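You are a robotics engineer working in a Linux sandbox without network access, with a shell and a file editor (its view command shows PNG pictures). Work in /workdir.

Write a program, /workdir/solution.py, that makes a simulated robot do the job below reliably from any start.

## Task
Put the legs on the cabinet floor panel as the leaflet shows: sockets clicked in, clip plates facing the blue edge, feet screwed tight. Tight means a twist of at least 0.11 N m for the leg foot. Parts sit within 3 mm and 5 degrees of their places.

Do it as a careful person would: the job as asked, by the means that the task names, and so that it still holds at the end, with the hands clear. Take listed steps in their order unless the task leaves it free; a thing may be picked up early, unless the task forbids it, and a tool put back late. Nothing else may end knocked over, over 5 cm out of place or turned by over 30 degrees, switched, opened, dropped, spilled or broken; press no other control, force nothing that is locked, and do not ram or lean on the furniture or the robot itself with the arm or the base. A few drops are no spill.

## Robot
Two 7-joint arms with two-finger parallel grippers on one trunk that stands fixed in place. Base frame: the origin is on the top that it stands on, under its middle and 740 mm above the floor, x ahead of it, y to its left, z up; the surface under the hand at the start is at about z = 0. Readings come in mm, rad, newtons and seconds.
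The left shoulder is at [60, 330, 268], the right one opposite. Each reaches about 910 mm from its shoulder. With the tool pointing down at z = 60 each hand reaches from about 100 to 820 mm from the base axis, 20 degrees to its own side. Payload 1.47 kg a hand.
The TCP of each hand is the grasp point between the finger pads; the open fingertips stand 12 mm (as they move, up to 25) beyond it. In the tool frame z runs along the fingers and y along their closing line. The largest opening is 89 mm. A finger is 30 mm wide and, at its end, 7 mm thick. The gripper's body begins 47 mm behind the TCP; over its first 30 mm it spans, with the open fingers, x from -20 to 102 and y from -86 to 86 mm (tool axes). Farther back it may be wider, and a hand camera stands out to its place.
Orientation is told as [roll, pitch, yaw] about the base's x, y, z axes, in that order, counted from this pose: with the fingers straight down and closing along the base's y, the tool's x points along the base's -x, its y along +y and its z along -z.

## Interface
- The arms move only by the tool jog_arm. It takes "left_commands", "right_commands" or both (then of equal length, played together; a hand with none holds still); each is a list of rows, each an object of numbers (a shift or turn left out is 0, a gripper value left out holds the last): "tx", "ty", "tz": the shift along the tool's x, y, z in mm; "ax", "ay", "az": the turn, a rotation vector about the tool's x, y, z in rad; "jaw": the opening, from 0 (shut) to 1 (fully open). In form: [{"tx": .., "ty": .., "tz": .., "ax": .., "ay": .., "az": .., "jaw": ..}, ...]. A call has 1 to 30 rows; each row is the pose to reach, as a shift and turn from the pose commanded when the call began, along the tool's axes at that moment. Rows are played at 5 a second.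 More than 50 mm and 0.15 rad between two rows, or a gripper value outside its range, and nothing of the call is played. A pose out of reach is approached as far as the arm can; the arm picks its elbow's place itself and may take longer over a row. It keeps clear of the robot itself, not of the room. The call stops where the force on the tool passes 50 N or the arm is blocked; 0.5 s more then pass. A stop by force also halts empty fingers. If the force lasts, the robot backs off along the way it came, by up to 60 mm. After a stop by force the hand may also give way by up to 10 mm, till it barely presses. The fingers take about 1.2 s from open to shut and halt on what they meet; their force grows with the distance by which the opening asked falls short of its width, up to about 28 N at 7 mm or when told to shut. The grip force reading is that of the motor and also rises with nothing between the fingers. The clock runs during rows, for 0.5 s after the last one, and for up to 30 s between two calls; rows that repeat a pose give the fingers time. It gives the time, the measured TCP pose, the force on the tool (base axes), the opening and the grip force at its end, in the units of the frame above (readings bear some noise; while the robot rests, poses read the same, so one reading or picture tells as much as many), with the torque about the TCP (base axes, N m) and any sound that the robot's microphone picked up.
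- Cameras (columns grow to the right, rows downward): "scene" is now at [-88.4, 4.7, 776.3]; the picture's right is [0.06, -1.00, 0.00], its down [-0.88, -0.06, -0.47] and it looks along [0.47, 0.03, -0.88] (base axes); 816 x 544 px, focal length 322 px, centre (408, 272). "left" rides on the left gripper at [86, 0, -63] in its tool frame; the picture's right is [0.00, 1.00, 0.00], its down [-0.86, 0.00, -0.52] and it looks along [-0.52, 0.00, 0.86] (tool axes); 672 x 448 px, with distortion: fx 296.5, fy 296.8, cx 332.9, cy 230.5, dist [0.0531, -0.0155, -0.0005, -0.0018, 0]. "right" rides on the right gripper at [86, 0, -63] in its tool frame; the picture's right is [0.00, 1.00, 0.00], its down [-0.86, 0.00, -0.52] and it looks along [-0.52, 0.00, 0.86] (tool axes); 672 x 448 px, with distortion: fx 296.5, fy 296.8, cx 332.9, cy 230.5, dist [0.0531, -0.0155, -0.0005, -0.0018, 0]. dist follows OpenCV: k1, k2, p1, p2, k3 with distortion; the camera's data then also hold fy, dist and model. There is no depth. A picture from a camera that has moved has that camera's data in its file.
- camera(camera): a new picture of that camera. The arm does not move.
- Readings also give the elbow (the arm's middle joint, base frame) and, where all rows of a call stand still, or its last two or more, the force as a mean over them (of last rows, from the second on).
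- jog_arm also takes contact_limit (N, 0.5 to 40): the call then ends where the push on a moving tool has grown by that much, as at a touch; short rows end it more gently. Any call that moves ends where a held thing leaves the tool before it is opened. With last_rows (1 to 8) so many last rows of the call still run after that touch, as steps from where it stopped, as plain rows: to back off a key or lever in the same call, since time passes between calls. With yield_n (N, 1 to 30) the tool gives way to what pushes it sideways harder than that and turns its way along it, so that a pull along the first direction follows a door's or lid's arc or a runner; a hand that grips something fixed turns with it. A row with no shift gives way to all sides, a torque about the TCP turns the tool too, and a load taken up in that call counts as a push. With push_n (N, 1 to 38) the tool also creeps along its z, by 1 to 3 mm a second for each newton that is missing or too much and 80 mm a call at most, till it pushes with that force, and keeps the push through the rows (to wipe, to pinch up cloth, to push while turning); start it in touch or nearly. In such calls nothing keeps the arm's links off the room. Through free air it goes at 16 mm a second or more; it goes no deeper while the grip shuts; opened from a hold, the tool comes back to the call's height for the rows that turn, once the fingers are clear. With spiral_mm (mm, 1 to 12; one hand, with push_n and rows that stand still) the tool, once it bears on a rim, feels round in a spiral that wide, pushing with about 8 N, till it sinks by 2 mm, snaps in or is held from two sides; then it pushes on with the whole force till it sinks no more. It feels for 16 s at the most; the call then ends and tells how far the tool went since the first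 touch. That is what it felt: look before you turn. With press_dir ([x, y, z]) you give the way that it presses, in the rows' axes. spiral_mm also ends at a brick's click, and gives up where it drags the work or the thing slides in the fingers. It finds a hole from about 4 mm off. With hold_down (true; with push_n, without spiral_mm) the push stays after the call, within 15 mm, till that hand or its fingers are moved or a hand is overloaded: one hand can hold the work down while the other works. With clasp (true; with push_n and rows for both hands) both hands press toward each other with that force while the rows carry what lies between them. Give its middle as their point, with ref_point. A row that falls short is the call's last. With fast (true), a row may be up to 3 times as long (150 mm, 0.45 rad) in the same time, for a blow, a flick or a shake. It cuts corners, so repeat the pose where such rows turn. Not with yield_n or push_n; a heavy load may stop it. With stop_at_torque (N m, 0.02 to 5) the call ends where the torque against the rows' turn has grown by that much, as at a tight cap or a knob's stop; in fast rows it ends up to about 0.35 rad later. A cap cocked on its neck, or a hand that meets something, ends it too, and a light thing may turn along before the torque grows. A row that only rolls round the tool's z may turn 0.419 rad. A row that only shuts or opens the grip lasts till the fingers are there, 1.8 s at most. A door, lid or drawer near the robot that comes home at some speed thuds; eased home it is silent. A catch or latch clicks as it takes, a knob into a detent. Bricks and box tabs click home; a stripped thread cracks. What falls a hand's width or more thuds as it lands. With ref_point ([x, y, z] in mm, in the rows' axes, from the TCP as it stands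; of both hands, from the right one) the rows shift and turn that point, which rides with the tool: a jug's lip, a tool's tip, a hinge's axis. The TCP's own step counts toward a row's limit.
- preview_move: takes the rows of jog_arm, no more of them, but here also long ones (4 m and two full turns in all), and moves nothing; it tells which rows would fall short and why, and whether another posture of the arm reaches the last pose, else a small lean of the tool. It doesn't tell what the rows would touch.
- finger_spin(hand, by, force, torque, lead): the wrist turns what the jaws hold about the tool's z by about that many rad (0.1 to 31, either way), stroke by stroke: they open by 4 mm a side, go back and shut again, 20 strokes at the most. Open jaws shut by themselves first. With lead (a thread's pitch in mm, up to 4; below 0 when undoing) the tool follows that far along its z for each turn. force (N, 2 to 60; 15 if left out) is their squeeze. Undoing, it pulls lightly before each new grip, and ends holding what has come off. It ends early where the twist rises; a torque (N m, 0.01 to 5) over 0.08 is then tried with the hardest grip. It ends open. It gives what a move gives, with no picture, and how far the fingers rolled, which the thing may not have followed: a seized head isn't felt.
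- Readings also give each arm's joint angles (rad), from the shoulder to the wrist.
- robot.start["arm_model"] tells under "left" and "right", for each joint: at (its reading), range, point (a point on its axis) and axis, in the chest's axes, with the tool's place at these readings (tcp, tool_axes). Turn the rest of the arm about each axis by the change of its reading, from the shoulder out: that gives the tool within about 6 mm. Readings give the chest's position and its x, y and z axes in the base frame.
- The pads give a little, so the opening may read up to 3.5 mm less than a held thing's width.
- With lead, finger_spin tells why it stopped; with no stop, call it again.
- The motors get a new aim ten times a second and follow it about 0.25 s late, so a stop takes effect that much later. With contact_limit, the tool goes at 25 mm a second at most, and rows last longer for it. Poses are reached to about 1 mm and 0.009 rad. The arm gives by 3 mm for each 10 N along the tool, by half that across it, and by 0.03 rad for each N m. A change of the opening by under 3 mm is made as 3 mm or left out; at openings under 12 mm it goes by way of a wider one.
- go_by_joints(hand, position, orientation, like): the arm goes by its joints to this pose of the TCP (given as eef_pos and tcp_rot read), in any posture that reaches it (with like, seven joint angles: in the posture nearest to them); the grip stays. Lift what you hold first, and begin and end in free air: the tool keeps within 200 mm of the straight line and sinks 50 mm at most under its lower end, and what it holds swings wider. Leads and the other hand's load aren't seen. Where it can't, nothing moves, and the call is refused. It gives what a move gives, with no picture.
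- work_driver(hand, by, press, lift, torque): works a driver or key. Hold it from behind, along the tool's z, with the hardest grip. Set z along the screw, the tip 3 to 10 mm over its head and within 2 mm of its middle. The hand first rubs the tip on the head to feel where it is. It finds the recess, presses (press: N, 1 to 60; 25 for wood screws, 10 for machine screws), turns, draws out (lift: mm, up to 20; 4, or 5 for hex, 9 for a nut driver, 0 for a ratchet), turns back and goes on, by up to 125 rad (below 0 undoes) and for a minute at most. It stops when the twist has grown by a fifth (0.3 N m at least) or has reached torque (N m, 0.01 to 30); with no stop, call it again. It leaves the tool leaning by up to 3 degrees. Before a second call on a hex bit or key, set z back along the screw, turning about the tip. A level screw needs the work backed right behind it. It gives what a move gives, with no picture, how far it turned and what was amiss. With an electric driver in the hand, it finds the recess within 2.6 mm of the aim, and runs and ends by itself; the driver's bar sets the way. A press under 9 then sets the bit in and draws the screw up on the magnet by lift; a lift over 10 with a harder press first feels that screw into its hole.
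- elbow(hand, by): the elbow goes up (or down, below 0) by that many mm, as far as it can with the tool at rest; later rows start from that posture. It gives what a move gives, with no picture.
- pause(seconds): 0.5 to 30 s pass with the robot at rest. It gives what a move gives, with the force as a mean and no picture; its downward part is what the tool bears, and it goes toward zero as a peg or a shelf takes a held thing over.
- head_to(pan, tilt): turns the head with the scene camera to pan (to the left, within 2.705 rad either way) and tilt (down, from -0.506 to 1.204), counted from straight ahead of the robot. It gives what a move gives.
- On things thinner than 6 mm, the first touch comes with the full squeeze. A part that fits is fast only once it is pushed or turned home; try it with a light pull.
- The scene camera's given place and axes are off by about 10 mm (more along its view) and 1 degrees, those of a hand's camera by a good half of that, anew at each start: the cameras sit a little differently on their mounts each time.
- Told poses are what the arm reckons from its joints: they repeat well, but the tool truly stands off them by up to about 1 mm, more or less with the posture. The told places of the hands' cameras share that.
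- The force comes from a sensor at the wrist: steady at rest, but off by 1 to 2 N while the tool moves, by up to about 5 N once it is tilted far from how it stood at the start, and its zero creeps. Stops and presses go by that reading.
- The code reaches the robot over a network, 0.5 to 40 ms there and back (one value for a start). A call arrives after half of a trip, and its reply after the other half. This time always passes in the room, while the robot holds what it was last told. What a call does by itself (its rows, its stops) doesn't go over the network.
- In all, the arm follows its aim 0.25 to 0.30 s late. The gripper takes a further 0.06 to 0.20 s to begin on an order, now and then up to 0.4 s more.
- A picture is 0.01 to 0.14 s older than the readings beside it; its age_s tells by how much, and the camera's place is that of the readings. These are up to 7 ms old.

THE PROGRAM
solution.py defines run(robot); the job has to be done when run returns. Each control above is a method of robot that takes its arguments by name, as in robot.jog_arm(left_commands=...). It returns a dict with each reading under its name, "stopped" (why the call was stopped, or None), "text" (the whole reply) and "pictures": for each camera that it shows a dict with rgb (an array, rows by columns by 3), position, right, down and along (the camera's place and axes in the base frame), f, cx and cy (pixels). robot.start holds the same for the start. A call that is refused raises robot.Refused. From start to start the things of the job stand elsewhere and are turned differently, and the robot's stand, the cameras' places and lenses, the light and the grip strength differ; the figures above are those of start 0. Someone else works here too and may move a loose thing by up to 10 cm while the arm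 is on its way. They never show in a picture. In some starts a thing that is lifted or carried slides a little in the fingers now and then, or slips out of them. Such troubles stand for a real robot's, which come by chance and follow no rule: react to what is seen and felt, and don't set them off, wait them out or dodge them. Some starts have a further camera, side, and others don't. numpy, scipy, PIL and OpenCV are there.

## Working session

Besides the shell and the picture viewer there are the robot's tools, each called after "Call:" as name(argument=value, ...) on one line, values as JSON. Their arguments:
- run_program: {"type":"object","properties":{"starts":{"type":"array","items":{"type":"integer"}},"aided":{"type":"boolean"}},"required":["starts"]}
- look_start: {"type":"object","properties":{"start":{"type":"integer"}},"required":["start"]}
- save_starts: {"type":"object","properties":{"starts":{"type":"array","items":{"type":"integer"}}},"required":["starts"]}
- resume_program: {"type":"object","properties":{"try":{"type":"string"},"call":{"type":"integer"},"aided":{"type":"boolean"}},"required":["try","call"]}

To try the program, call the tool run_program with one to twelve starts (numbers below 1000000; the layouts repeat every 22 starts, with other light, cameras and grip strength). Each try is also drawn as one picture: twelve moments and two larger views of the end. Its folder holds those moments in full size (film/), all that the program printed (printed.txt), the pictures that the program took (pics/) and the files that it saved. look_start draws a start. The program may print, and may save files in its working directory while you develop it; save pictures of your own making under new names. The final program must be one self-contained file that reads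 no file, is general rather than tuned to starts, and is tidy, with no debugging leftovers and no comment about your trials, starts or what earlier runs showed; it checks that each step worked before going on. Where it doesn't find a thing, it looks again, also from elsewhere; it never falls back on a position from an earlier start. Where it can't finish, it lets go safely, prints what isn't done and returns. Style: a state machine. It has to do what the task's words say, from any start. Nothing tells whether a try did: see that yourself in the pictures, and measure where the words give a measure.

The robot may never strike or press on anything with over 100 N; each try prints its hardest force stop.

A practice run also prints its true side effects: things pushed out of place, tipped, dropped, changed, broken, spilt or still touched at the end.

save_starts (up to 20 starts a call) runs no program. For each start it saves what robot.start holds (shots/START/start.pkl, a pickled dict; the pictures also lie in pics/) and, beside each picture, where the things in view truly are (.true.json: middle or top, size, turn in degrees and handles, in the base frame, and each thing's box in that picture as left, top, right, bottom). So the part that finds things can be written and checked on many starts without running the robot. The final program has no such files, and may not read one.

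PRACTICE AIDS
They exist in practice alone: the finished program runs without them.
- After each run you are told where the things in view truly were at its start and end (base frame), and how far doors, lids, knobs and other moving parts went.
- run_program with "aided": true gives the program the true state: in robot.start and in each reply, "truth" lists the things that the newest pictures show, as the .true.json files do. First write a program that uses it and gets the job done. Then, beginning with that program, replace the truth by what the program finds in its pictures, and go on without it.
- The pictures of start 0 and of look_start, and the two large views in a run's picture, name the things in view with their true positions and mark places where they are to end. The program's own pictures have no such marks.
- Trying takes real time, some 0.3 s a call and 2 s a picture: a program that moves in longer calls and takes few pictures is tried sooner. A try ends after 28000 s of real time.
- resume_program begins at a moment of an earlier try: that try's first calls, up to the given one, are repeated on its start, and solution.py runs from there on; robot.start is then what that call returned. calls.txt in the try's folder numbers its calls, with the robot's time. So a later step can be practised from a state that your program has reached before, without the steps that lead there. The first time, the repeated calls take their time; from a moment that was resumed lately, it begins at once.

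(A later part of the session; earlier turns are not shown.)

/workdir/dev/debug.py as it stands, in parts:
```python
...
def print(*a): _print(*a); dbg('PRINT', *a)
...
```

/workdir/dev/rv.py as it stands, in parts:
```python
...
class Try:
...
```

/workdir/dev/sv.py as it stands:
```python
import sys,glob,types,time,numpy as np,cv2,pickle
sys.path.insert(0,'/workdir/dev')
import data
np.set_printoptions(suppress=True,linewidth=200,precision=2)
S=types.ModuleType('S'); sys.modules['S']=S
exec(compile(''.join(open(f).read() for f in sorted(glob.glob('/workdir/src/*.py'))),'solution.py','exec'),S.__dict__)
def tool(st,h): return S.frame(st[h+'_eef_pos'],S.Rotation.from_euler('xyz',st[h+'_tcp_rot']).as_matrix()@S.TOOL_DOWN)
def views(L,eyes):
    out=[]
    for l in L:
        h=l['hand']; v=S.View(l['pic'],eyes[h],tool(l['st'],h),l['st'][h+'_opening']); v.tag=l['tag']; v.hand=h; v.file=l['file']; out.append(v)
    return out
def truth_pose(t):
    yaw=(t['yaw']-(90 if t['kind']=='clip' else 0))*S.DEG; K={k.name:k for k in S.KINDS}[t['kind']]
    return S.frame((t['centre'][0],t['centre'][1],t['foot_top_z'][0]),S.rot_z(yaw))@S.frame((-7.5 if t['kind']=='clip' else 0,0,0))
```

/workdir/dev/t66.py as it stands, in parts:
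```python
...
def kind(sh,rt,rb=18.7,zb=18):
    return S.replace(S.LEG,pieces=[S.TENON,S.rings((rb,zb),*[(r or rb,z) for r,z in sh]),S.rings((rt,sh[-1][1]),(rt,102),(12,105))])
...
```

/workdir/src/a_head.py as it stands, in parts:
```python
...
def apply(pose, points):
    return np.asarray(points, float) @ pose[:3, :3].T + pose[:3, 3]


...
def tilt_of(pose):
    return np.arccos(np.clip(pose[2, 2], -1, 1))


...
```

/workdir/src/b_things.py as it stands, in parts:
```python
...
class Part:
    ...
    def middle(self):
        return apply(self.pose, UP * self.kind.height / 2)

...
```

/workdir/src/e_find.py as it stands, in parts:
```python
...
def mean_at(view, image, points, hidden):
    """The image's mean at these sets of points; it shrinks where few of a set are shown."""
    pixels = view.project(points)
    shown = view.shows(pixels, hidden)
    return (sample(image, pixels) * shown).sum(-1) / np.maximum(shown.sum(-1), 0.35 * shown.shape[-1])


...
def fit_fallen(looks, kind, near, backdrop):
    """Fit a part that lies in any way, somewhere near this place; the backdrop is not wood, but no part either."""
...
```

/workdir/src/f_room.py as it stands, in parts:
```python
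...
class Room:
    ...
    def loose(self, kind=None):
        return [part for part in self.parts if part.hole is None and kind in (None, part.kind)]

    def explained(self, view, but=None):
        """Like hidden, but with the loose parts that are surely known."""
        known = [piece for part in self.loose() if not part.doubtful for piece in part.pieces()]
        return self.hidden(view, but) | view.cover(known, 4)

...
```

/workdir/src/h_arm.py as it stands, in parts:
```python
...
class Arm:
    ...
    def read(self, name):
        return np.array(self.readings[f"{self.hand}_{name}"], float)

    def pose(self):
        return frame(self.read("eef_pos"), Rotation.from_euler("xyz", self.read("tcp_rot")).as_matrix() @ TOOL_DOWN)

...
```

View /workdir/view/a.png

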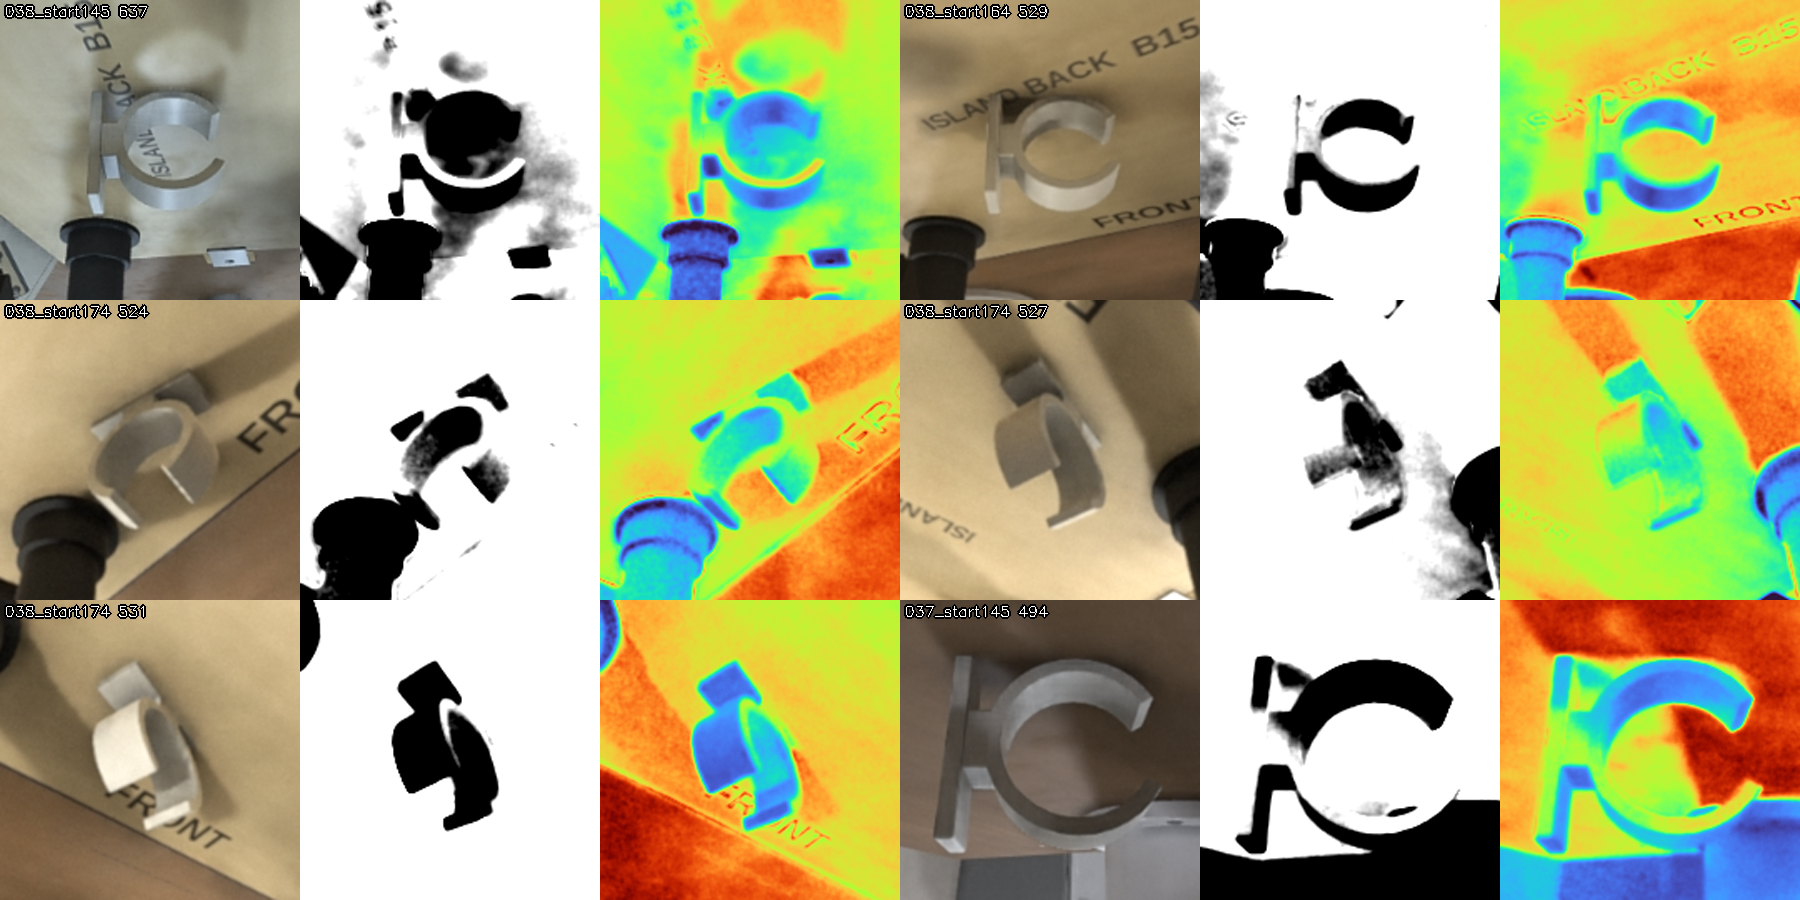

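```bash
cd /workdir/dev; head -50 t56.py t58.py t68.py | cut -c1-220; ls ../runs | tr '\n' ' ' | cut -c1-1800; du -sh ../runs; df -h /workdir | tail -1
```

```text
==> t56.py <==
from rv import *
ims=[]
for tag in sys.argv[1:]:
    T=Try(tag); L=[l for l in T.log if l['state']=='inspect'][-3:]
    for l in L:
        v=T.view(l['n']); im=(255*(v.rgb[:,:,::-1]/255.)**.7).astype(np.uint8)
        ims.append(label(np.ascontiguousarray(im[40:400,106:566]),f"{tag[9:]} {l['n']}"))
sheet(ims,'a',3)

==> t58.py <==
from t57 import *
T=Try(sys.argv[1]); L=[l for l in T.log if l['state']=='inspect']; c=np.array(eval(sys.argv[2]),float); ims=[]
for i in range(0,len(L),3):
    ls=L[i:i+3]; room=T.room(ls[0]['n']); near=[p for p in room.loose() if S.flat_distance(p.middle(),c)<50]
    if not near: continue
    th=near[0]; th.doubtful=True; V=[T.view(l['n']) for l in ls]; looks=[(v,room.explained(v,th)) for v in V]
    F=[S.fit_fallen(looks,k,th.middle(),room.standing) for k in S.KINDS]; f=S.ranked(F)[0]
    print([l['n'] for l in ls],th.middle().round(),[round(float(x.score),2) for x in F],f.middle().round(1),round(S.tilt_of(f.pose)/S.DEG),f.shown)
    for v,h in looks: ims.append(label(draw(v,f.kind,f.pose,h,w=130,size=300),f'{v.l["n"]}'))
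    if len(ims)>=12: break
sheet(ims,'a',6)

==> t68.py <==
import glob,re,ast
for d in sorted(glob.glob('/workdir/runs/0[12]*')):
    try: L=open(d+'/debug.txt').read().split('\n')
    except: continue
    done='All parts are fitted' in '\n'.join(L[-4:])
    for i,l in enumerate(L):
        m=re.search(r'the (\w+) slipped out',l)
        if not m: continue
        inj=any('injected' in x for x in L[max(0,i-6):i])
        pos=re.search(r'\[([-\d. ]+)\]',L[i-1]); st=[x for x in L[:i] if x.startswith('==')][-1].split()[1]
        k=m.group(1)[0]
        before=(['  loose []']+[x for x in L[:i] if x.startswith('  loose')])[-1]; b=ast.literal_eval(before[8:])
        new=None
        for x in [x for x in L[i:] if x.startswith('  loose')][:4]:
            a=ast.literal_eval(x[8:]); c=[p for p in a if p[0]==k and '?' not in p and not any(abs(p[1]-q[1])+abs(p[2]-q[2])<15 for q in b)]
            if c: new=c[0]; break
        print(d[14:],'inj' if inj else 'NAT',m.group(1),st,pos and pos.group(1),'->',new,'OK' if done else '')
002_start1 004_start0 005_start0 006_start0 007_start0 008_start0 009_start0 010_start0 011_start0 012_start0 013_start0 014_start0 015_start0 016_start1 016_start11 016_start13 016_start3 017_start44 017_start46 017_start48 017_start49 017_start50 017_start51 017_start52 017_start53 017_start54 018_start56 018_start58 018_start59 018_start60 018_start61 018_start62 018_start63 018_start64 018_start65 019_start11 020_start11 021_start11 022_start11 023_start0 023_start1 023_start4 024_start0 025_start11 025_start2 025_start3 025_start5 026_start100 026_start101 026_start102 026_start103 026_start104 026_start105 026_start106 026_start11 027_start0 027_start1 027_start2 027_start4 027_start5 027_start6 027_start7 027_start8 028_start10 028_start11 028_start12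 028_start14 028_start15 028_start7 028_start8 028_start9 029_start16 029_start17 029_start18 029_start19 029_start20 029_start21 029_start33 029_start34 030_start16 031_start104 032_start17 032_start18 032_start19 032_start20 032_start21 032_start33 032_start34 033_start110 033_start111 033_start112 033_start113 033_start114 033_start115 033_start116 033_start117 033_start118 033_start119 033_start121 033_start18 034_start116 035_start116 036_start114 036_start116 036_start117 036_start121 037_start133 037_start134 037_start137 037_start138 037_start139 037_start143 037_start144 037_start145 037_start146 037_start147 037_start148 037_start150 038_start144 038_start145 038_start154 038_start157 038_start162 038_start163 038_start164 038_start165 038_start171 038_start173 038_start174 038_start175 
6.0G	../runs
/dev/vda        252G  7.7G   74G  10% /
```

```bash
cd /workdir/dev; cat > t92.py <<'E'
"""All inspections of the given runs: best fit of each kind."""
from rv import *
from collections import Counter
def inspections(tag):
    T=Try(tag); L=open(T.d+'/debug.txt').read().split('\n'); seen=Counter()
    for i,l in enumerate(L):
        if not l.startswith('== inspect'): continue
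        ns=[]
        for x in L[i+1:]:
            if x.startswith('=='): break
            if x.endswith(' look'): ns.append(int(x.split()[0]))
        if not ns: continue
        import ast
        lo=ast.literal_eval(L[i-1][8:]); q=[p for p in lo if '?' in p]; room=T.room(ns[0])
        for p in room.loose(): p.doubtful=any(abs(p.pose[0,3]-z[1])+abs(p.pose[1,3]-z[2])<2 for z in q)
        th=[p for p in room.loose() if p.doubtful][0]; key=tuple((th.middle()[:2]//60).tolist()); seen[key]+=1
        if seen[key]<=3: yield T,ns,room,th
if __name__=='__main__':
    out=[]
    for tag in sys.argv[2:]:
        for T,ns,room,th in inspections(tag):
            looks=[(v,room.explained(v,th)) for v in map(T.view,ns)]
            F=[S.fit_fallen(looks,k,th.middle(),room.standing) for k in S.KINDS]; f=F[2]
            nw=[np.mean([S.mean_at(v,1-v.wood,S.apply(f.pose,S.CLIP_TOP-(0,0,d)),v.fingers) for v,_ in looks]) for d in (0,9,18)]
            print(tag,ns[0],th.middle()[:2].round(),[round(float(x.score),2) for x in F],'clip',f.middle().round(),'t%.0f'%(S.tilt_of(f.pose)/S.DEG),np.round(nw,2),flush=True)
            out.append((tag,ns,[(x.score,x.pose) for x in F],nw))
    pickle.dump(out,open(sys.argv[1],'wb'))
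E
cd ../runs; A=$(ls -d 037* 036* 038_start14* 038_start15*); B=$(ls -d 038_start1[67]*); cd ../dev; (timeout 560 python3 t92.py /tmp/ia.pkl $A > /tmp/ia.txt 2>&1 &); timeout 560 python3 t92.py /tmp/ib.pkl $B > /tmp/ib.txt 2>&1; sleep 5; wc -l /tmp/ia.txt /tmp/ib.txt
```

```text
  49 /tmp/ia.txt
  50 /tmp/ib.txt
  99 total
```

```bash
cd /workdir/dev; pgrep -fa t92 | wc -l; cat /tmp/ia.txt /tmp/ib.txt | sed -e 's/_start/s/' -e 's/  */ /g' -e 's/\. / /g' -e 's/0\././g' -e 's/,//g' | cut -c1-110
```

```text
2
036s116 251 [482 231.] [.24 .53 .21 .14] clip [494 227 4.] t101 [.99 .95 .83]
036s116 285 [360 -3.] [.22 .82 .23 .17] clip [375 -32 21.] t98 [.96 .95 .84]
036s116 480 [399 36.] [.25 .78 .17 .2] clip [395 28 2.] t89 [1 .97 .88]
036s116 511 [360 -3.] [.22 .84 .16 .16] clip [363 -37 2.] t108 [.95 .92 .89]
036s116 545 [360 -3.] [.21 .9 .09 .15] clip [352 -29 41.] t90 [.58 .68 .68]
036s116 629 [134 177.] [.17 .09 .79 .24] clip [132 172 1.] t0 [1 1 1.]
036s117 341 [ 113 -17.] [.14 .09 .82 .2] clip [ 114 -167 11.] t0 [1 .97 .98]
036s121 180 [ 53 -203.] [.2 .89 .17 .14] clip [ 59 -196 34.] t90 [.87 .82 .49]
036s121 317 [199 463.] [.17 .07 .82 .21] clip [199 467 1.] t0 [1 .94 .91]
037s137 367 [74 7.] [.1 .39 .68 .19] clip [73 8 1.] t0 [1 .88 .82]
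037s137 420 [301 12.] [.21 .07 .62 .2] clip [302 121 3.] t0 [1 .8 .75]
037s137 481 [ 73 -122.] [.13 .09 .85 .12] clip [ 80 -120 9.] t1 [1 .9 .89]
037s138 324 [134 177.] [.18 .08 .84 .2] clip [132 172 1.] t1 [1 .99 .98]
037s139 299 [ 113 -17.] [.12 .08 .79 .22] clip [ 113 -167 11.] t0 [1 .97 .99]
037s139 376 [641 423.] [.22 .08 .76 .26] clip [631 414 1.] t0 [1 .99 .91]
037s143 358 [159 393.] [.17 .19 .83 .18] clip [159 393 9.] t0 [1 .99 .96]
037s143 373 [199 463.] [.18 .07 .8 .24] clip [199 467 1.] t0 [1 .84 .83]
037s144 325 [309 18.] [.22 .94 .12 .15] clip [311 29 4.] t91 [.77 .74 .46]
037s144 388 [340 365.] [.11 .05 .93 .19] clip [340 366 35.] t90 [1 1 1.]
037s144 416 [310 2.] [.17 .13 .76 .16] clip [311 19 53.] t90 [.99 .97 .77]
037s144 438 [311 19.] [.17 .12 .77 .17] clip [311 19 53.] t90 [.99 .96 .79]
037s145 184 [429 -65.] [.61 .18 .22 .48] clip [429 -64 41.] t95 [.96 .99 .94]
037s145 197 [ 739 -107.] [.26 .62 .22 .17] clip [ 738 -109 17.] t113 [.78 .84 .69]
037s145 344 [ 334 -125.] [.23 .59 .12 .18] clip [ 329 -125 45.] t80 [.87 .83 .66]
037s145 479 [179 165.] [.08 .04 .86 .15] clip [173 164 24.] t90 [.98 .97 .98]
037s145 499 [174 163.] [.11 .06 .78 .14] clip [173 163 24.] t90 [.96 .91 .93]
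037s145 517 [173 163.] [.12 .05 .78 .16] clip [173 163 24.] t90 [.97 .92 .95]
037s147 108 [ 460 -365.] [.86 .15 .22 .48] clip [ 459 -370 3.] t107 [.93 .96 .84]
037s147 336 [358 -28.] [.2 .91 .12 .16] clip [348 -29 62.] t90 [.71 .7 .57]
037s147 380 [384 -9.] [.23 .8 .25 .17] clip [379 6 37.] t114 [1 .95 .84]
037s147 525 [354 -1.] [.18 .09 .69 .17] clip [354 -9 29.] t1 [1 .81 .72]
037s150 172 [304 84.] [.95 .14 .26 .5] clip [304 84 41.] t90 [.95 .98 .94]
037s150 271 [392 21.] [.88 .19 .19 .44] clip [389 20 36.] t89 [.93 .98 .98]
038s144 96 [ 385 -107.] [.84 .18 .24 .51] clip [ 387 -106 41.] t94 [.95 .96 .93]
038s144 249 [366 94.] [.94 .2 .23 .51] clip [365 94 41.] t105 [.97 .95 .91]
038s144 387 [ 123 -136.] [.19 .77 .19 .21] clip [ 141 -141 28.] t99 [.98 .93 .79]
038s144 418 [310 2.] [.25 .7 .24 .18] clip [315 40 23.] t108 [.99 .94 .89]
038s144 444 [310 2.] [.28 .78 .2 .19] clip [291 31 2.] t97 [.95 .98 .87]
038s144 523 [ 381 -312.] [.27 .79 .18 .2] clip [ 369 -332 24.] t90 [.92 .95 .91]
038s144 655 [313 124.] [.23 .18 .72 .23] clip [313 123 29.] t1 [1 .96 .89]
038s144 1075 [337 76.] [.61 .28 .26 .93] clip [337 75 44.] t105 [.98 .98 .86]
038s144 1105 [310 2.] [.41 .13 .22 .87] clip [309 22 52.] t88 [.93 .94 .85]
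038s144 1148 [374 97.] [.62 .3 .29 .95] clip [375 96 41.] t93 [.97 .99 .95]
038s145 177 [ 337 -156.] [.79 .15 .22 .51] clip [ 335 -152 37.] t72 [.92 .93 .88]
038s145 187 [ 739 -107.] [.27 .66 .21 .17] clip [ 739 -109 14.] t114 [.76 .85 .71]
038s145 225 [ 346 -121.] [.68 .11 .18 .38] clip [ 347 -125 47.] t102 [.89 .84 .75]
038s145 256 [ 346 -121.] [.7 .18 .25 .49] clip [ 352 -116 42.] t85 [.96 .98 .97]
038s145 339 [284 -1.] [.28 .63 .18 .21] clip [300 -8 24.] t93 [.98 .97 .93]
038s145 461 [355 -75.] [.28 .76 .17 .28] clip [354 -67 39.] t93 [.99 1 .95]
038s145 596 [ 225 -119.] [.41 .42 .48 .32] clip [ 223 -109 43.] t88 [.92 .96 .73]
038s154 159 [ 73 151.] [.96 .12 .21 .53] clip [ 71 152 23.] t72 [.93 .95 .97]
038s162 87 [ 265 -209.] [.88 .16 .22 .5] clip [ 268 -214 28.] t98 [.94 .96 .85]
038s162 286 [ 339 -115.] [.28 .9 .21 .24] clip [336 -89 34.] t93 [.95 .97 .94]
038s162 469 [285 366.] [.16 .14 .8 .15] clip [285 367 11.] t0 [1 .92 .88]
038s162 953 [329 229.] [.7 .3 .27 .96] clip [330 226 42.] t77 [.98 1 .99]
038s162 987 [360 69.] [.36 .14 .22 .91] clip [363 69 39.] t77 [.92 .92 .78]
038s163 146 [502 503.] [.97 .14 .22 .49] clip [504 504 24.] t107 [.96 .94 .88]
038s163 278 [93 -5.] [.24 .74 .11 .24] clip [88 4 2.] t87 [.94 1 .98]
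038s163 399 [88 49.] [.24 .75 .25 .28] clip [90 35 15.] t83 [.99 1 1 ]
038s163 456 [363 38.] [.27 .86 .19 .13] clip [365 47 23.] t114 [.95 .93 .9 ]
038s163 549 [387 59.] [.33 .9 .21 .33] clip [378 60 27.] t84 [.96 1 .96]
038s163 595 [386 2.] [.31 .94 .28 .32] clip [400 8 41.] t113 [.96 1 .94]
038s163 624 [310 2.] [.23 .76 .15 .16] clip [304 26 21.] t108 [.95 .93 .85]
038s163 780 [ -3 101.] [.2 .19 .77 .21] clip [ -2 100 1.] t0 [1 .95 .93]
038s163 899 [310 2.] [.49 .15 .24 .86] clip [314 35 49.] t96 [.93 .96 .92]
038s164 125 [525 44.] [.84 .18 .17 .37] clip [532 36 15.] t103 [.94 1 1 ]
038s164 364 [ 286 -205.] [.23 .67 .2 .16] clip [ 283 -213 19.] t98 [.95 .92 .75]
038s164 488 [312 28.] [.14 .14 .73 .21] clip [314 287 26.] t115 [.9 1 1 ]
038s164 520 [360 7.] [.16 .1 .62 .19] clip [360 69 43.] t89 [.81 .92 .94]
038s164 584 [365 76.] [.17 .1 .66 .21] clip [360 69 43.] t90 [.84 .93 .95]
038s164 619 [365 76.] [.22 .11 .57 .19] clip [360 69 43.] t90 [.81 .94 .91]
038s164 702 [360 69.] [.2 .1 .6 .18] clip [359 69 43.] t90 [.84 .95 .9 ]
038s164 718 [359 69.] [.16 .1 .58 .16] clip [360 69 43.] t90 [.81 .96 .9 ]
038s164 769 [360 69.] [.22 .11 .56 .2] clip [360 69 43.] t90 [.8 .93 .93]
038s165 152 [345 312.] [.93 .15 .18 .47] clip [342 311 34.] t105 [.9 .93 .89]
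038s171 200 [474 145.] [.95 .2 .16 .32] clip [480 150 4.] t67 [.86 .79 .9 ]
038s171 247 [304 358.] [.92 .24 .2 .46] clip [303 359 31.] t100 [.89 .9 .78]
038s171 278 [360 69.] [.95 .2 .27 .55] clip [366 63 41.] t90 [.95 .98 .94]
038s171 357 [407 91.] [.25 .84 .17 .15] clip [392 91 23.] t117 [.93 .91 .86]
038s171 525 [326 315.] [.16 .13 .79 .2] clip [327 316 11.] t0 [1 .97 .95]
038s171 646 [332 163.] [.26 .21 .62 .22] clip [330 161 3.] t0 [1 .95 .87]
038s171 795 [395 211.] [.44 .39 .28 .95] clip [391 214 51.] t90 [.98 .97 .92]
038s171 827 [360 69.] [.4 .17 .24 .9] clip [364 68 52.] t90 [.85 .98 .96]
038s173 206 [527 285.] [.73 .15 .16 .24] clip [527 293 13.] t86 [.82 .9 .82]
038s173 240 [359 7.] [.78 .14 .13 .22] clip [359 60 36.] t85 [.85 .77 .68]
038s173 270 [359 7.] [.85 .19 .28 .49] clip [363 72 41.] t105 [.96 .96 .9 ]
038s173 350 [369 -8.] [.24 .85 .16 .17] clip [345 -97 4.] t98 [.85 .85 .7 ]
038s173 531 [326 -61.] [.36 .2 .17 .21] clip [285 -72 37.] t78 [.94 .92 .86]
038s173 608 [327 -61.] [.38 .18 .23 .21] clip [286 -73 35.] t82 [.86 .77 .66]
038s173 641 [327 -61.] [.4 .23 .57 .24] clip [326 -61 3.] t1 [1 .81 .72]
038s173 691 [381 -65.] [.21 .17 .73 .19] clip [380 -64 29.] t1 [1 .88 .85]
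038s174 224 [525 141.] [.86 .17 .14 .36] clip [521 133 32.] t94 [.99 .95 .88]
038s174 411 [ 442 -17.] [.22 .97 .09 .21] clip [ 441 -184 67.] t91 [.88 .92 .84]
038s174 524 [289 25.] [.13 .16 .34 .09] clip [287 21 54.] t89 [.74 .7 .34]
038s174 557 [290 26.] [.12 .13 .38 .08] clip [287 22 53.] t90 [.73 .66 .35]
038s174 590 [290 29.] [.11 .13 .24 .1] clip [287 21 54.] t88 [.56 .73 .48]
038s175 87 [ 194 -109.] [.77 .1 .17 .3] clip [ 195 -111 31.] t98 [.88 .9 .82]
038s175 120 [395 69.] [.94 .15 .21 .5] clip [402 66 4.] t110 [.96 .95 .9 ]
038s175 363 [440 391.] [.17 .06 .81 .18] clip [440 391 1.] t0 [1 1 .97]
038s175 373 [591 412.] [.28 .83 .19 .15] clip [618 445 2.] t111 [.94 .99 .86]
038s175 467 [350 222.] [.25 .24 .74 .2] clip [350 223 29.] t0 [1 .94 .84]
```

```bash
cd /workdir; wc -l src/*.py; cat src/a_head.py src/b_things.py src/c_view.py
```

```text
   153 src/a_head.py
   132 src/b_things.py
   129 src/c_view.py
   127 src/d_panel.py
   194 src/e_find.py
   149 src/f_room.py
   117 src/g_body.py
   306 src/h_arm.py
   349 src/i_plan.py
   555 src/j_job.py
  2211 total
"""Fit the levelling legs to the cabinet floor panel.

The hand cameras find the panel, calibrate themselves on it and find the loose parts. A state
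machine then takes the parts in the leaflet's order (sockets, legs, clips, feet): it looks at a
part closely, picks it, measures how it lies in the fingers, sets it in by feel and checks the
result. Lengths are in mm, angles in rad, poses are 4 x 4 matrices in the base frame.
"""
from collections import Counter
from contextlib import suppress
from dataclasses import dataclass, field, replace
from functools import cache
from itertools import compress, islice

import cv2
import numpy as np
from scipy.ndimage import map_coordinates
from scipy.optimize import least_squares
from scipy.spatial import ConvexHull
from scipy.spatial.transform import Rotation

# ------------------------------------------------------------------------------------ geometry

HANDS = ("left", "right")
UP = np.array([0.0, 0.0, 1.0])
TOOL_DOWN = np.diag([-1.0, 1.0, -1.0])
QUARTER = np.pi / 2
DEG = np.pi / 180


def rot_y(angle):
    c, s, zero = np.cos(angle), np.sin(angle), 0.0 * angle
    return np.array([[c, zero, -s], [zero, zero + 1, zero], [s, zero, c]]).T


def rot_z(angle):
    c, s, zero = np.cos(angle), np.sin(angle), 0.0 * angle
    return np.array([[c, s, zero], [-s, c, zero], [zero, zero, zero + 1]]).T


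def turn(vector):
    return cv2.Rodrigues(np.asarray(vector, float))[0]


def turn_vector(axes):
    return Rotation.from_matrix(axes).as_rotvec()


def frame(place=(0, 0, 0), axes=np.eye(3)):
    pose = np.eye(4)
    pose[:3, :3], pose[:3, 3] = axes, place
    return pose


def inverse(pose):
    return frame(-pose[:3, :3].T @ pose[:3, 3], pose[:3, :3].T)


def apply(pose, points):
    return np.asarray(points, float) @ pose[:3, :3].T + pose[:3, 3]


def shifted(pose, offset):
    return frame(pose[:3, 3] + offset, pose[:3, :3])


def heading(vector):
    return np.arctan2(vector[1], vector[0])


def yaw_of(pose):
    return heading(pose[:3, 0])


def tilt_of(pose):
    return np.arccos(np.clip(pose[2, 2], -1, 1))


def stands(pose):
    return tilt_of(pose) < 4 * DEG


def wrap(angle, period=2 * np.pi):
    return (angle + period / 2) % period - period / 2


def unit(vector):
    return vector / np.maximum(np.linalg.norm(vector, axis=-1, keepdims=True), 1e-9)


def flat_distance(a, b):
    return np.hypot(a[0] - b[0], a[1] - b[1])


def line(start, goal, step, angle=0.12):
    """Poses along the straight way to the goal, the start left out."""
    shift, twist = goal[:3, 3] - start[:3, 3], turn_vector(goal[:3, :3] @ start[:3, :3].T)
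    count = int(max(1, np.ceil(np.linalg.norm(shift) / step), np.ceil(np.linalg.norm(twist) / angle)))
    return [frame(start[:3, 3] + shift * k, turn(twist * k) @ start[:3, :3]) for k in np.arange(1, count + 1) / count]


def row_count(start, goal):
    """About how many rows the way between two poses takes."""
    angle = np.arccos(np.clip((np.sum(start[:3, :3] * goal[:3, :3]) - 1) / 2, -1, 1))
    return max(np.linalg.norm(goal[:3, 3] - start[:3, 3]) / 46, angle / 0.14)


def row(shift, twist=(0, 0, 0)):
    """One row of jog_arm."""
    return dict(zip(("tx", "ty", "tz", "ax", "ay", "az"), map(float, (*shift, *twist))))


def circle(radius, height, count=40):
    angles = np.linspace(0, 2 * np.pi, count, endpoint=False)
    return np.stack([radius * np.cos(angles), radius * np.sin(angles), np.full(count, height)], 1)


def rings(*profile):
    """Corners of a convex solid of revolution, given as (radius, height) pairs."""
    return np.vstack([circle(radius, height) for radius, height in profile])


def block(xs, ys, zs):
    return np.array([[x, y, z] for x in xs for y in ys for z in zs], float)


def studs(*profile):
    """A few points on each of these (radius, height) circles."""
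    return np.vstack([circle(radius, height, 10) for radius, height in profile])


def ring_sectors(inner, outer, height, span, count):
    """Convex pieces of a C-shaped ring whose gap faces -x."""
    angles = np.linspace(-span, span, count + 1)
    return [np.array([[r * np.cos(a), r * np.sin(a), z] for a in pair for r in (inner, outer) for z in (0, height)])
            for pair in zip(angles, angles[1:])]


class Solid:
    """A convex obstacle."""

    def __init__(self, corners):
        self.planes = np.unique(ConvexHull(corners).equations.round(3), axis=0)
        self.low, self.high = corners.min(0), corners.max(0)

    def gaps(self, points):
        """Distances of the points from it, never told too large."""
        gaps = np.linalg.norm(np.maximum(np.maximum(self.low - points, points - self.high), 0), axis=-1)
        near = gaps < 90
        outside = (points[near] @ self.planes[:, :3].T + self.planes[:, 3]).max(-1, initial=-np.inf)
        gaps[near] = np.where(gaps[near] > 0, np.maximum(outside, gaps[near]), outside)
        return gaps


# ---------------------------------------------------------------------------------- the things

PANEL_HALF = np.array([140.0, 200.0])
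PANEL_TOP = 19.0
HOLE_RADIUS = 17.6
# Panel frame: x runs from the blue edge to the back. The two front holes come first.
HOLES = np.array([[-85.0, 140.0], [-85.0, -140.0], [85.0, 140.0], [85.0, -140.0]])
CLAMPS = [block((-half, half), (side * inner, side * 225), (0, top))
          for side in (1, -1) for half, inner, top in ((20, 200, 19), (15, 185, 24))]
LEAFLET = np.vstack([block((-96.5, 96.5), (-210, 210), (0,)), block((38, 42), (-210, 210), (265,))])


@dataclass(eq=False)
class Kind:
    """A sort of part. Its frame has the origin in the middle of its underside."""
    name: str
    count: int
    height: float
    darkness: float       # how much darker than wood it is; below 0 it is lighter
    pieces: list          # convex pieces of its shape
    inner: np.ndarray     # points that lie just inside it
    marks: np.ndarray     # points at which it is surely dark, or surely light
    width: float          # where it is gripped
    tips: float           # height of the fingertips in the grip
    rim: float            # height of its underside where it meets the rim of its place
    seat: float           # height of its underside in its place
    slack: float          # how far above that it may stop when it is lowered
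    falls: list           # its axes in the ways that it may come to lie after a fall
    lies: list            # its axes in the ways that it can be laid down, the nearest to upright first
    holds: list           # closing line, middle and width of the grips that work from any side

    def __post_init__(self):
        self.corners = np.vstack(self.pieces)
        self.solid = Solid(self.corners)

    def resting(self, axes, spot):
        """Its pose when it rests on this spot with these axes."""
        middle = axes @ UP * self.height / 2
        return frame(spot - (middle[0], middle[1], (self.corners @ axes[2]).min()), axes)


def tilts(*degrees):
    return [rot_y(angle * DEG) for angle in degrees]


def round_holds(*profile):
    """Holds from all round on a round part, given as (width, height) pairs."""
    return [(closing, (0, 0, height), width) for width, height in profile for closing in circle(1, 0, 36)[:18]]


SOCKET = Kind("socket", 4, 35, 0.5,
              [rings((16.1, 0), (17.2, 2), (17.2, 10.5)), rings((28.6, 10.5), (28.6, 15.5)),
               rings((22.6, 15.5), (22.6, 35))],
              studs((14, 2), (26, 13), (20, 33)), studs((7, 35)),
              width=46, tips=18.5, rim=19, seat=8.5, slack=5,
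              falls=tilts(0, 40, 75, 107, 145, 180), lies=tilts(0, 18, 107, 180),
              holds=round_holds((57, 13), (46, 28)))
TENON = np.vstack([block((-half + a, half - a), (-half + b, half - b), (z,))
                   for half, z in ((11.7, 0), (12.6, 1.5), (12.6, 18)) for a, b in ((0, 1), (1, 0))])
LEG = Kind("leg", 4, 105, 0.5,
           [TENON, rings((18.7, 18), (18.7, 78.5)), rings((13.4, 78.5), (13.4, 102), (12, 105))],
           studs((10, 3), (16, 22), (16, 50), (16, 76), (11, 102)), studs((14, 30), (14, 70)),
           width=38, tips=51, rim=43.5, seat=26, slack=10,
           falls=tilts(0, 65, 90, 115), lies=tilts(0, 90), holds=round_holds((38, 55), (28, 97)))
CLIP_TOP = np.vstack([circle(22, 19, 24)[np.r_[0:10, 15:24]], block((33,), np.linspace(-22, 22, 9), (19,))])
ON_SIDE = turn((QUARTER, 0, 0))
CLIP = Kind("clip", 2, 20, -0.25,
            ring_sectors(19.9, 24.1, 20, 150 * DEG, 14)
            + [block((22, 31), (-8, 8), (0, 20)), block((30.5, 35), (-25, 25), (0, 20))],
            CLIP_TOP, CLIP_TOP, width=48, tips=13, rim=106, seat=43.5, slack=10,
            falls=tilts(0, 90, -90) + [ON_SIDE], lies=tilts(0, 90) + [ON_SIDE],
            holds=[((0, 1, 0), (0, 0, 10), 48), ((1, 0, 0), (7, 0, 10), 56),
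                   (UP, (4, 20, 10), 20), (UP, (26, 0, 10), 20)])
FOOT = Kind("foot", 4, 38, 0.0,
            [rings((20, 0), (20, 26)), rings((27, 26), (27, 37), (26.5, 38))],
            studs((16, 3), (24, 28), (24, 37)), studs((18, 38), (8, 38)),
            width=53, tips=21, rim=131, seat=106, slack=14,
            falls=tilts(0, 40, 75, 107, 145, 180), lies=tilts(0, 18, 75, 100, 180),
            holds=round_holds((53, 32), (40, 10)))
KINDS = (SOCKET, LEG, CLIP, FOOT)


@dataclass(eq=False)
class Part:
    kind: Kind
    pose: np.ndarray
    score: float = 1.0        # how well its outline agreed with the picture
    shown: float = 1.0        # the share of its outline that the picture showed
    seen_from: float = 0.0    # distance of the camera that measured it, counted larger the less was shown
    hole: int = None          # where it is fitted, or None while it is loose
    fast: bool = False        # a socket has clicked, a foot is tight
    done: bool = False        # it was seen to sit as it should
    doubtful: bool = False    # what it is and how it lies has yet to be found out
    tried: list = field(default_factory=list)    # tool poses from which it could not be made out or gripped

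    def pieces(self):
        return [apply(self.pose, piece) for piece in self.kind.pieces]

    def middle(self):
        return apply(self.pose, UP * self.kind.height / 2)

    def was_tried(self, pose):
        return any(row_count(pose, old) < 6 for old in self.tried)

    def gaps(self, points):
        return self.kind.solid.gaps(apply(inverse(self.pose), points))


def levelled(kind, pose):
    """The pose of a nearly upright part once it stands upright."""
    middle = apply(pose, UP * kind.height / 2)
    return frame((*middle[:2], apply(pose, kind.corners)[:, 2].min()), rot_z(yaw_of(pose)))


def finger_reach(opening):
    """How far the fingertips stand beyond the TCP."""
    return np.sqrt(55.0 ** 2 - (opening / 2 - 8.9) ** 2) - 30.0


def finger_pieces(opening):
    """Convex pieces of the fingers and their links, in the tool frame."""
    pad, tip = opening / 2, finger_reach(opening)
    elbow_y, elbow_z = 56 + 0.35 * opening, tip - 73 - 0.08 * opening
    pieces = []
    for side in (1, -1):
        pieces.append(block((-15, 15), (side * pad, side * (pad + 7)), (tip - 10, tip)))
        pieces.append(block((-16, 16), (side * pad, side * (pad + 15)), (tip - 45, tip - 9)))
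        pieces.append(np.vstack([block((-17, 17), (side * pad, side * (pad + 19)), (tip - 40,)),
                                 block((-17, 17), (side * max(pad - 16, 0), side * elbow_y), (elbow_z,))]))
    return pieces


# ------------------------------------------------------------------------------------ pictures

@dataclass(eq=False)
class Eye:
    """What has been learnt about one hand camera."""
    mount: np.ndarray = field(default_factory=lambda: np.zeros(6))   # shift and turn from the told place
    gain: np.ndarray = field(default_factory=lambda: np.full(3, 1 / 150))   # brings the panel to PANEL_COLOUR


PANEL_COLOUR = np.array([1.17, 1.04, 0.82])
TABLE_COLOUR = np.array([0.78, 0.62, 0.48])


def ramp(values, low, high):
    return np.clip((values - low) / (high - low), 0, 1)


def sample(image, pixels, outside=0.0):
    return map_coordinates(image, [pixels[..., 1], pixels[..., 0]], order=1, cval=outside)


def paint(mask, pixels, value=1):
    """Fill the convex hull of the pixels."""
    hull = cv2.convexHull(np.round(np.clip(pixels, -4000, 4000) * 16).astype(np.int32))
    cv2.fillConvexPoly(mask, hull, value, shift=4)


class View:
    """A picture of a hand camera with its geometry and its colour classes."""

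    def __init__(self, picture, eye, tool, opening):
        self.rgb, self.eye, self.tool, self.opening = picture["rgb"], eye, tool, opening
        u, _, v = np.linalg.svd(np.array([picture["right"], picture["down"], picture["along"]]).T)
        self.told = frame(picture["position"], u @ v)
        self.focal = np.array([picture["f"], picture.get("fy", picture["f"])])
        self.middle = np.array([picture["cx"], picture["cy"]]) - 0.5
        self.lens = picture.get("dist", (0, 0, 0, 0, 0))
        self.refresh()

    def aim(self, mount):
        pose = self.told @ frame(mount[:3], turn(mount[3:6]))
        self.centre, self.axes = pose[:3, 3], pose[:3, :3]
        return self

    def refresh(self):
        """Take over the eye's present calibration."""
        self.aim(self.eye.mount)
        image = cv2.GaussianBlur(self.rgb.astype(np.float32), (0, 0), 0.6) * self.eye.gain.astype(np.float32)
        self.bright = image.mean(2)
        self.warm = image[..., 0] - image[..., 2]
        self.wood = ramp(cv2.GaussianBlur(self.warm, (0, 0), 0.6) / np.maximum(self.bright, 0.34), 0.2, 0.28)
        weight = cv2.blur(self.wood, (81, 81)) + 0.03
        tone = self.bright * weight / (cv2.blur(self.wood * np.minimum(self.bright, 0.65), (81, 81)) + 0.03 * 0.55)
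        self.light = (1 - self.wood) * ramp(tone, 0.6, 0.8)
        self.dark = (1 - self.wood) * (1 - ramp(tone, 0.8, 1.05))
        self.fingers = self.cover([apply(self.tool, piece) for piece in finger_pieces(self.opening)], 4)

    def distort(self, plane):
        k1, k2, p1, p2, k3 = self.lens
        x, y = plane[..., 0], plane[..., 1]
        rr = np.minimum(x * x + y * y, 2.6)
        scale = 1 + rr * (k1 + rr * (k2 + rr * k3))
        return np.stack([x * scale + 2 * p1 * x * y + p2 * (rr + 2 * x * x),
                         y * scale + p1 * (rr + 2 * y * y) + 2 * p2 * x * y], -1)

    def project(self, points):
        local = (points - self.centre) @ self.axes
        return self.distort(local[..., :2] / np.maximum(local[..., 2:], 1)) * self.focal + self.middle

    def on_level(self, pixels, height):
        """Where the rays of these pixels meet a level plane."""
        bent = (pixels - self.middle) / self.focal
        plane = bent.copy()
        for _ in range(5):
            plane += bent - self.distort(plane)
        rays = np.concatenate([plane, np.ones_like(plane[..., :1])], -1) @ self.axes.T
        return self.centre + rays * (height - self.centre[2]) / np.minimum(rays[..., 2:], -1e-3)

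    def cover(self, pieces, margin=0):
        """Mask of the pixels that these convex pieces cover."""
        mask = np.zeros(self.bright.shape, np.uint8)
        for piece in pieces:
            ahead = piece[(piece - self.centre) @ self.axes[:, 2] > 15]
            if len(ahead) > 2:
                paint(mask, self.project(ahead))
        return cv2.dilate(mask, np.ones((2 * margin + 1,) * 2, np.uint8)) if margin else mask

    def shows(self, pixels, hidden=None):
        """Which of the pixels lie in the picture and are not hidden."""
        rows, columns = self.bright.shape
        u, v = np.round(pixels[..., 0]).astype(int), np.round(pixels[..., 1]).astype(int)
        inside = (u >= 4) & (u < columns - 4) & (v >= 4) & (v < rows - 4)
        hidden = self.fingers if hidden is None else hidden
        return inside & (hidden[np.clip(v, 0, rows - 1), np.clip(u, 0, columns - 1)] == 0)

    def colours(self, points):
        """The raw colours at those of the points that are shown."""
        pixels = self.project(points)
        u, v = np.round(pixels[self.shows(pixels)]).astype(int).T
        return self.rgb[v, u].astype(float)

    def find_edges(self, image, pixels, normals, reach):
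        """For each pixel, the offset along its normal at which the image rises most, and that rise."""
        steps = np.arange(-reach - 1, reach + 1.01, 0.5)
        along = np.stack([-normals[:, 1], normals[:, 0]], 1)[:, None]
        line = pixels[:, None] + normals[:, None] * steps[:, None]
        profile = sum(sample(image, line + along * k) for k in (-1, 0, 1)) / 3
        rise, steps = profile[:, 4:] - profile[:, :-4], steps[2:-2]
        peak = (rise * (1 - 0.4 * (steps / reach) ** 2)).argmax(1)
        top = rise[np.arange(len(peak)), peak]
        weight = np.clip(rise - 0.7 * top[:, None], 0, None) * (np.abs(steps - steps[peak, None]) < 2.1)
        offsets = (weight * steps).sum(1) / np.maximum(weight.sum(1), 1e-9)
        return offsets, np.where((peak > 0) & (peak < len(steps) - 1), top, 0.0)


class Grid:
    """A square patch of the table top, cut into cells."""

    def __init__(self, middle, half, cell):
        steps = np.arange(-half, half + cell / 2, cell)
        self.cell = cell
        self.points = np.stack(np.meshgrid(middle[0] + steps, middle[1] + steps, [0.0], indexing="ij"), -1)[:, :, 0]

    def read(self, view, image, height, hidden=None):
        """The image as it lies on a level plane, and where it is seen."""
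        pixels = view.project(self.points + UP * height).astype(np.float32)
        return cv2.remap(image, pixels, None, cv2.INTER_LINEAR), view.shows(pixels, hidden).astype(np.float32)
```

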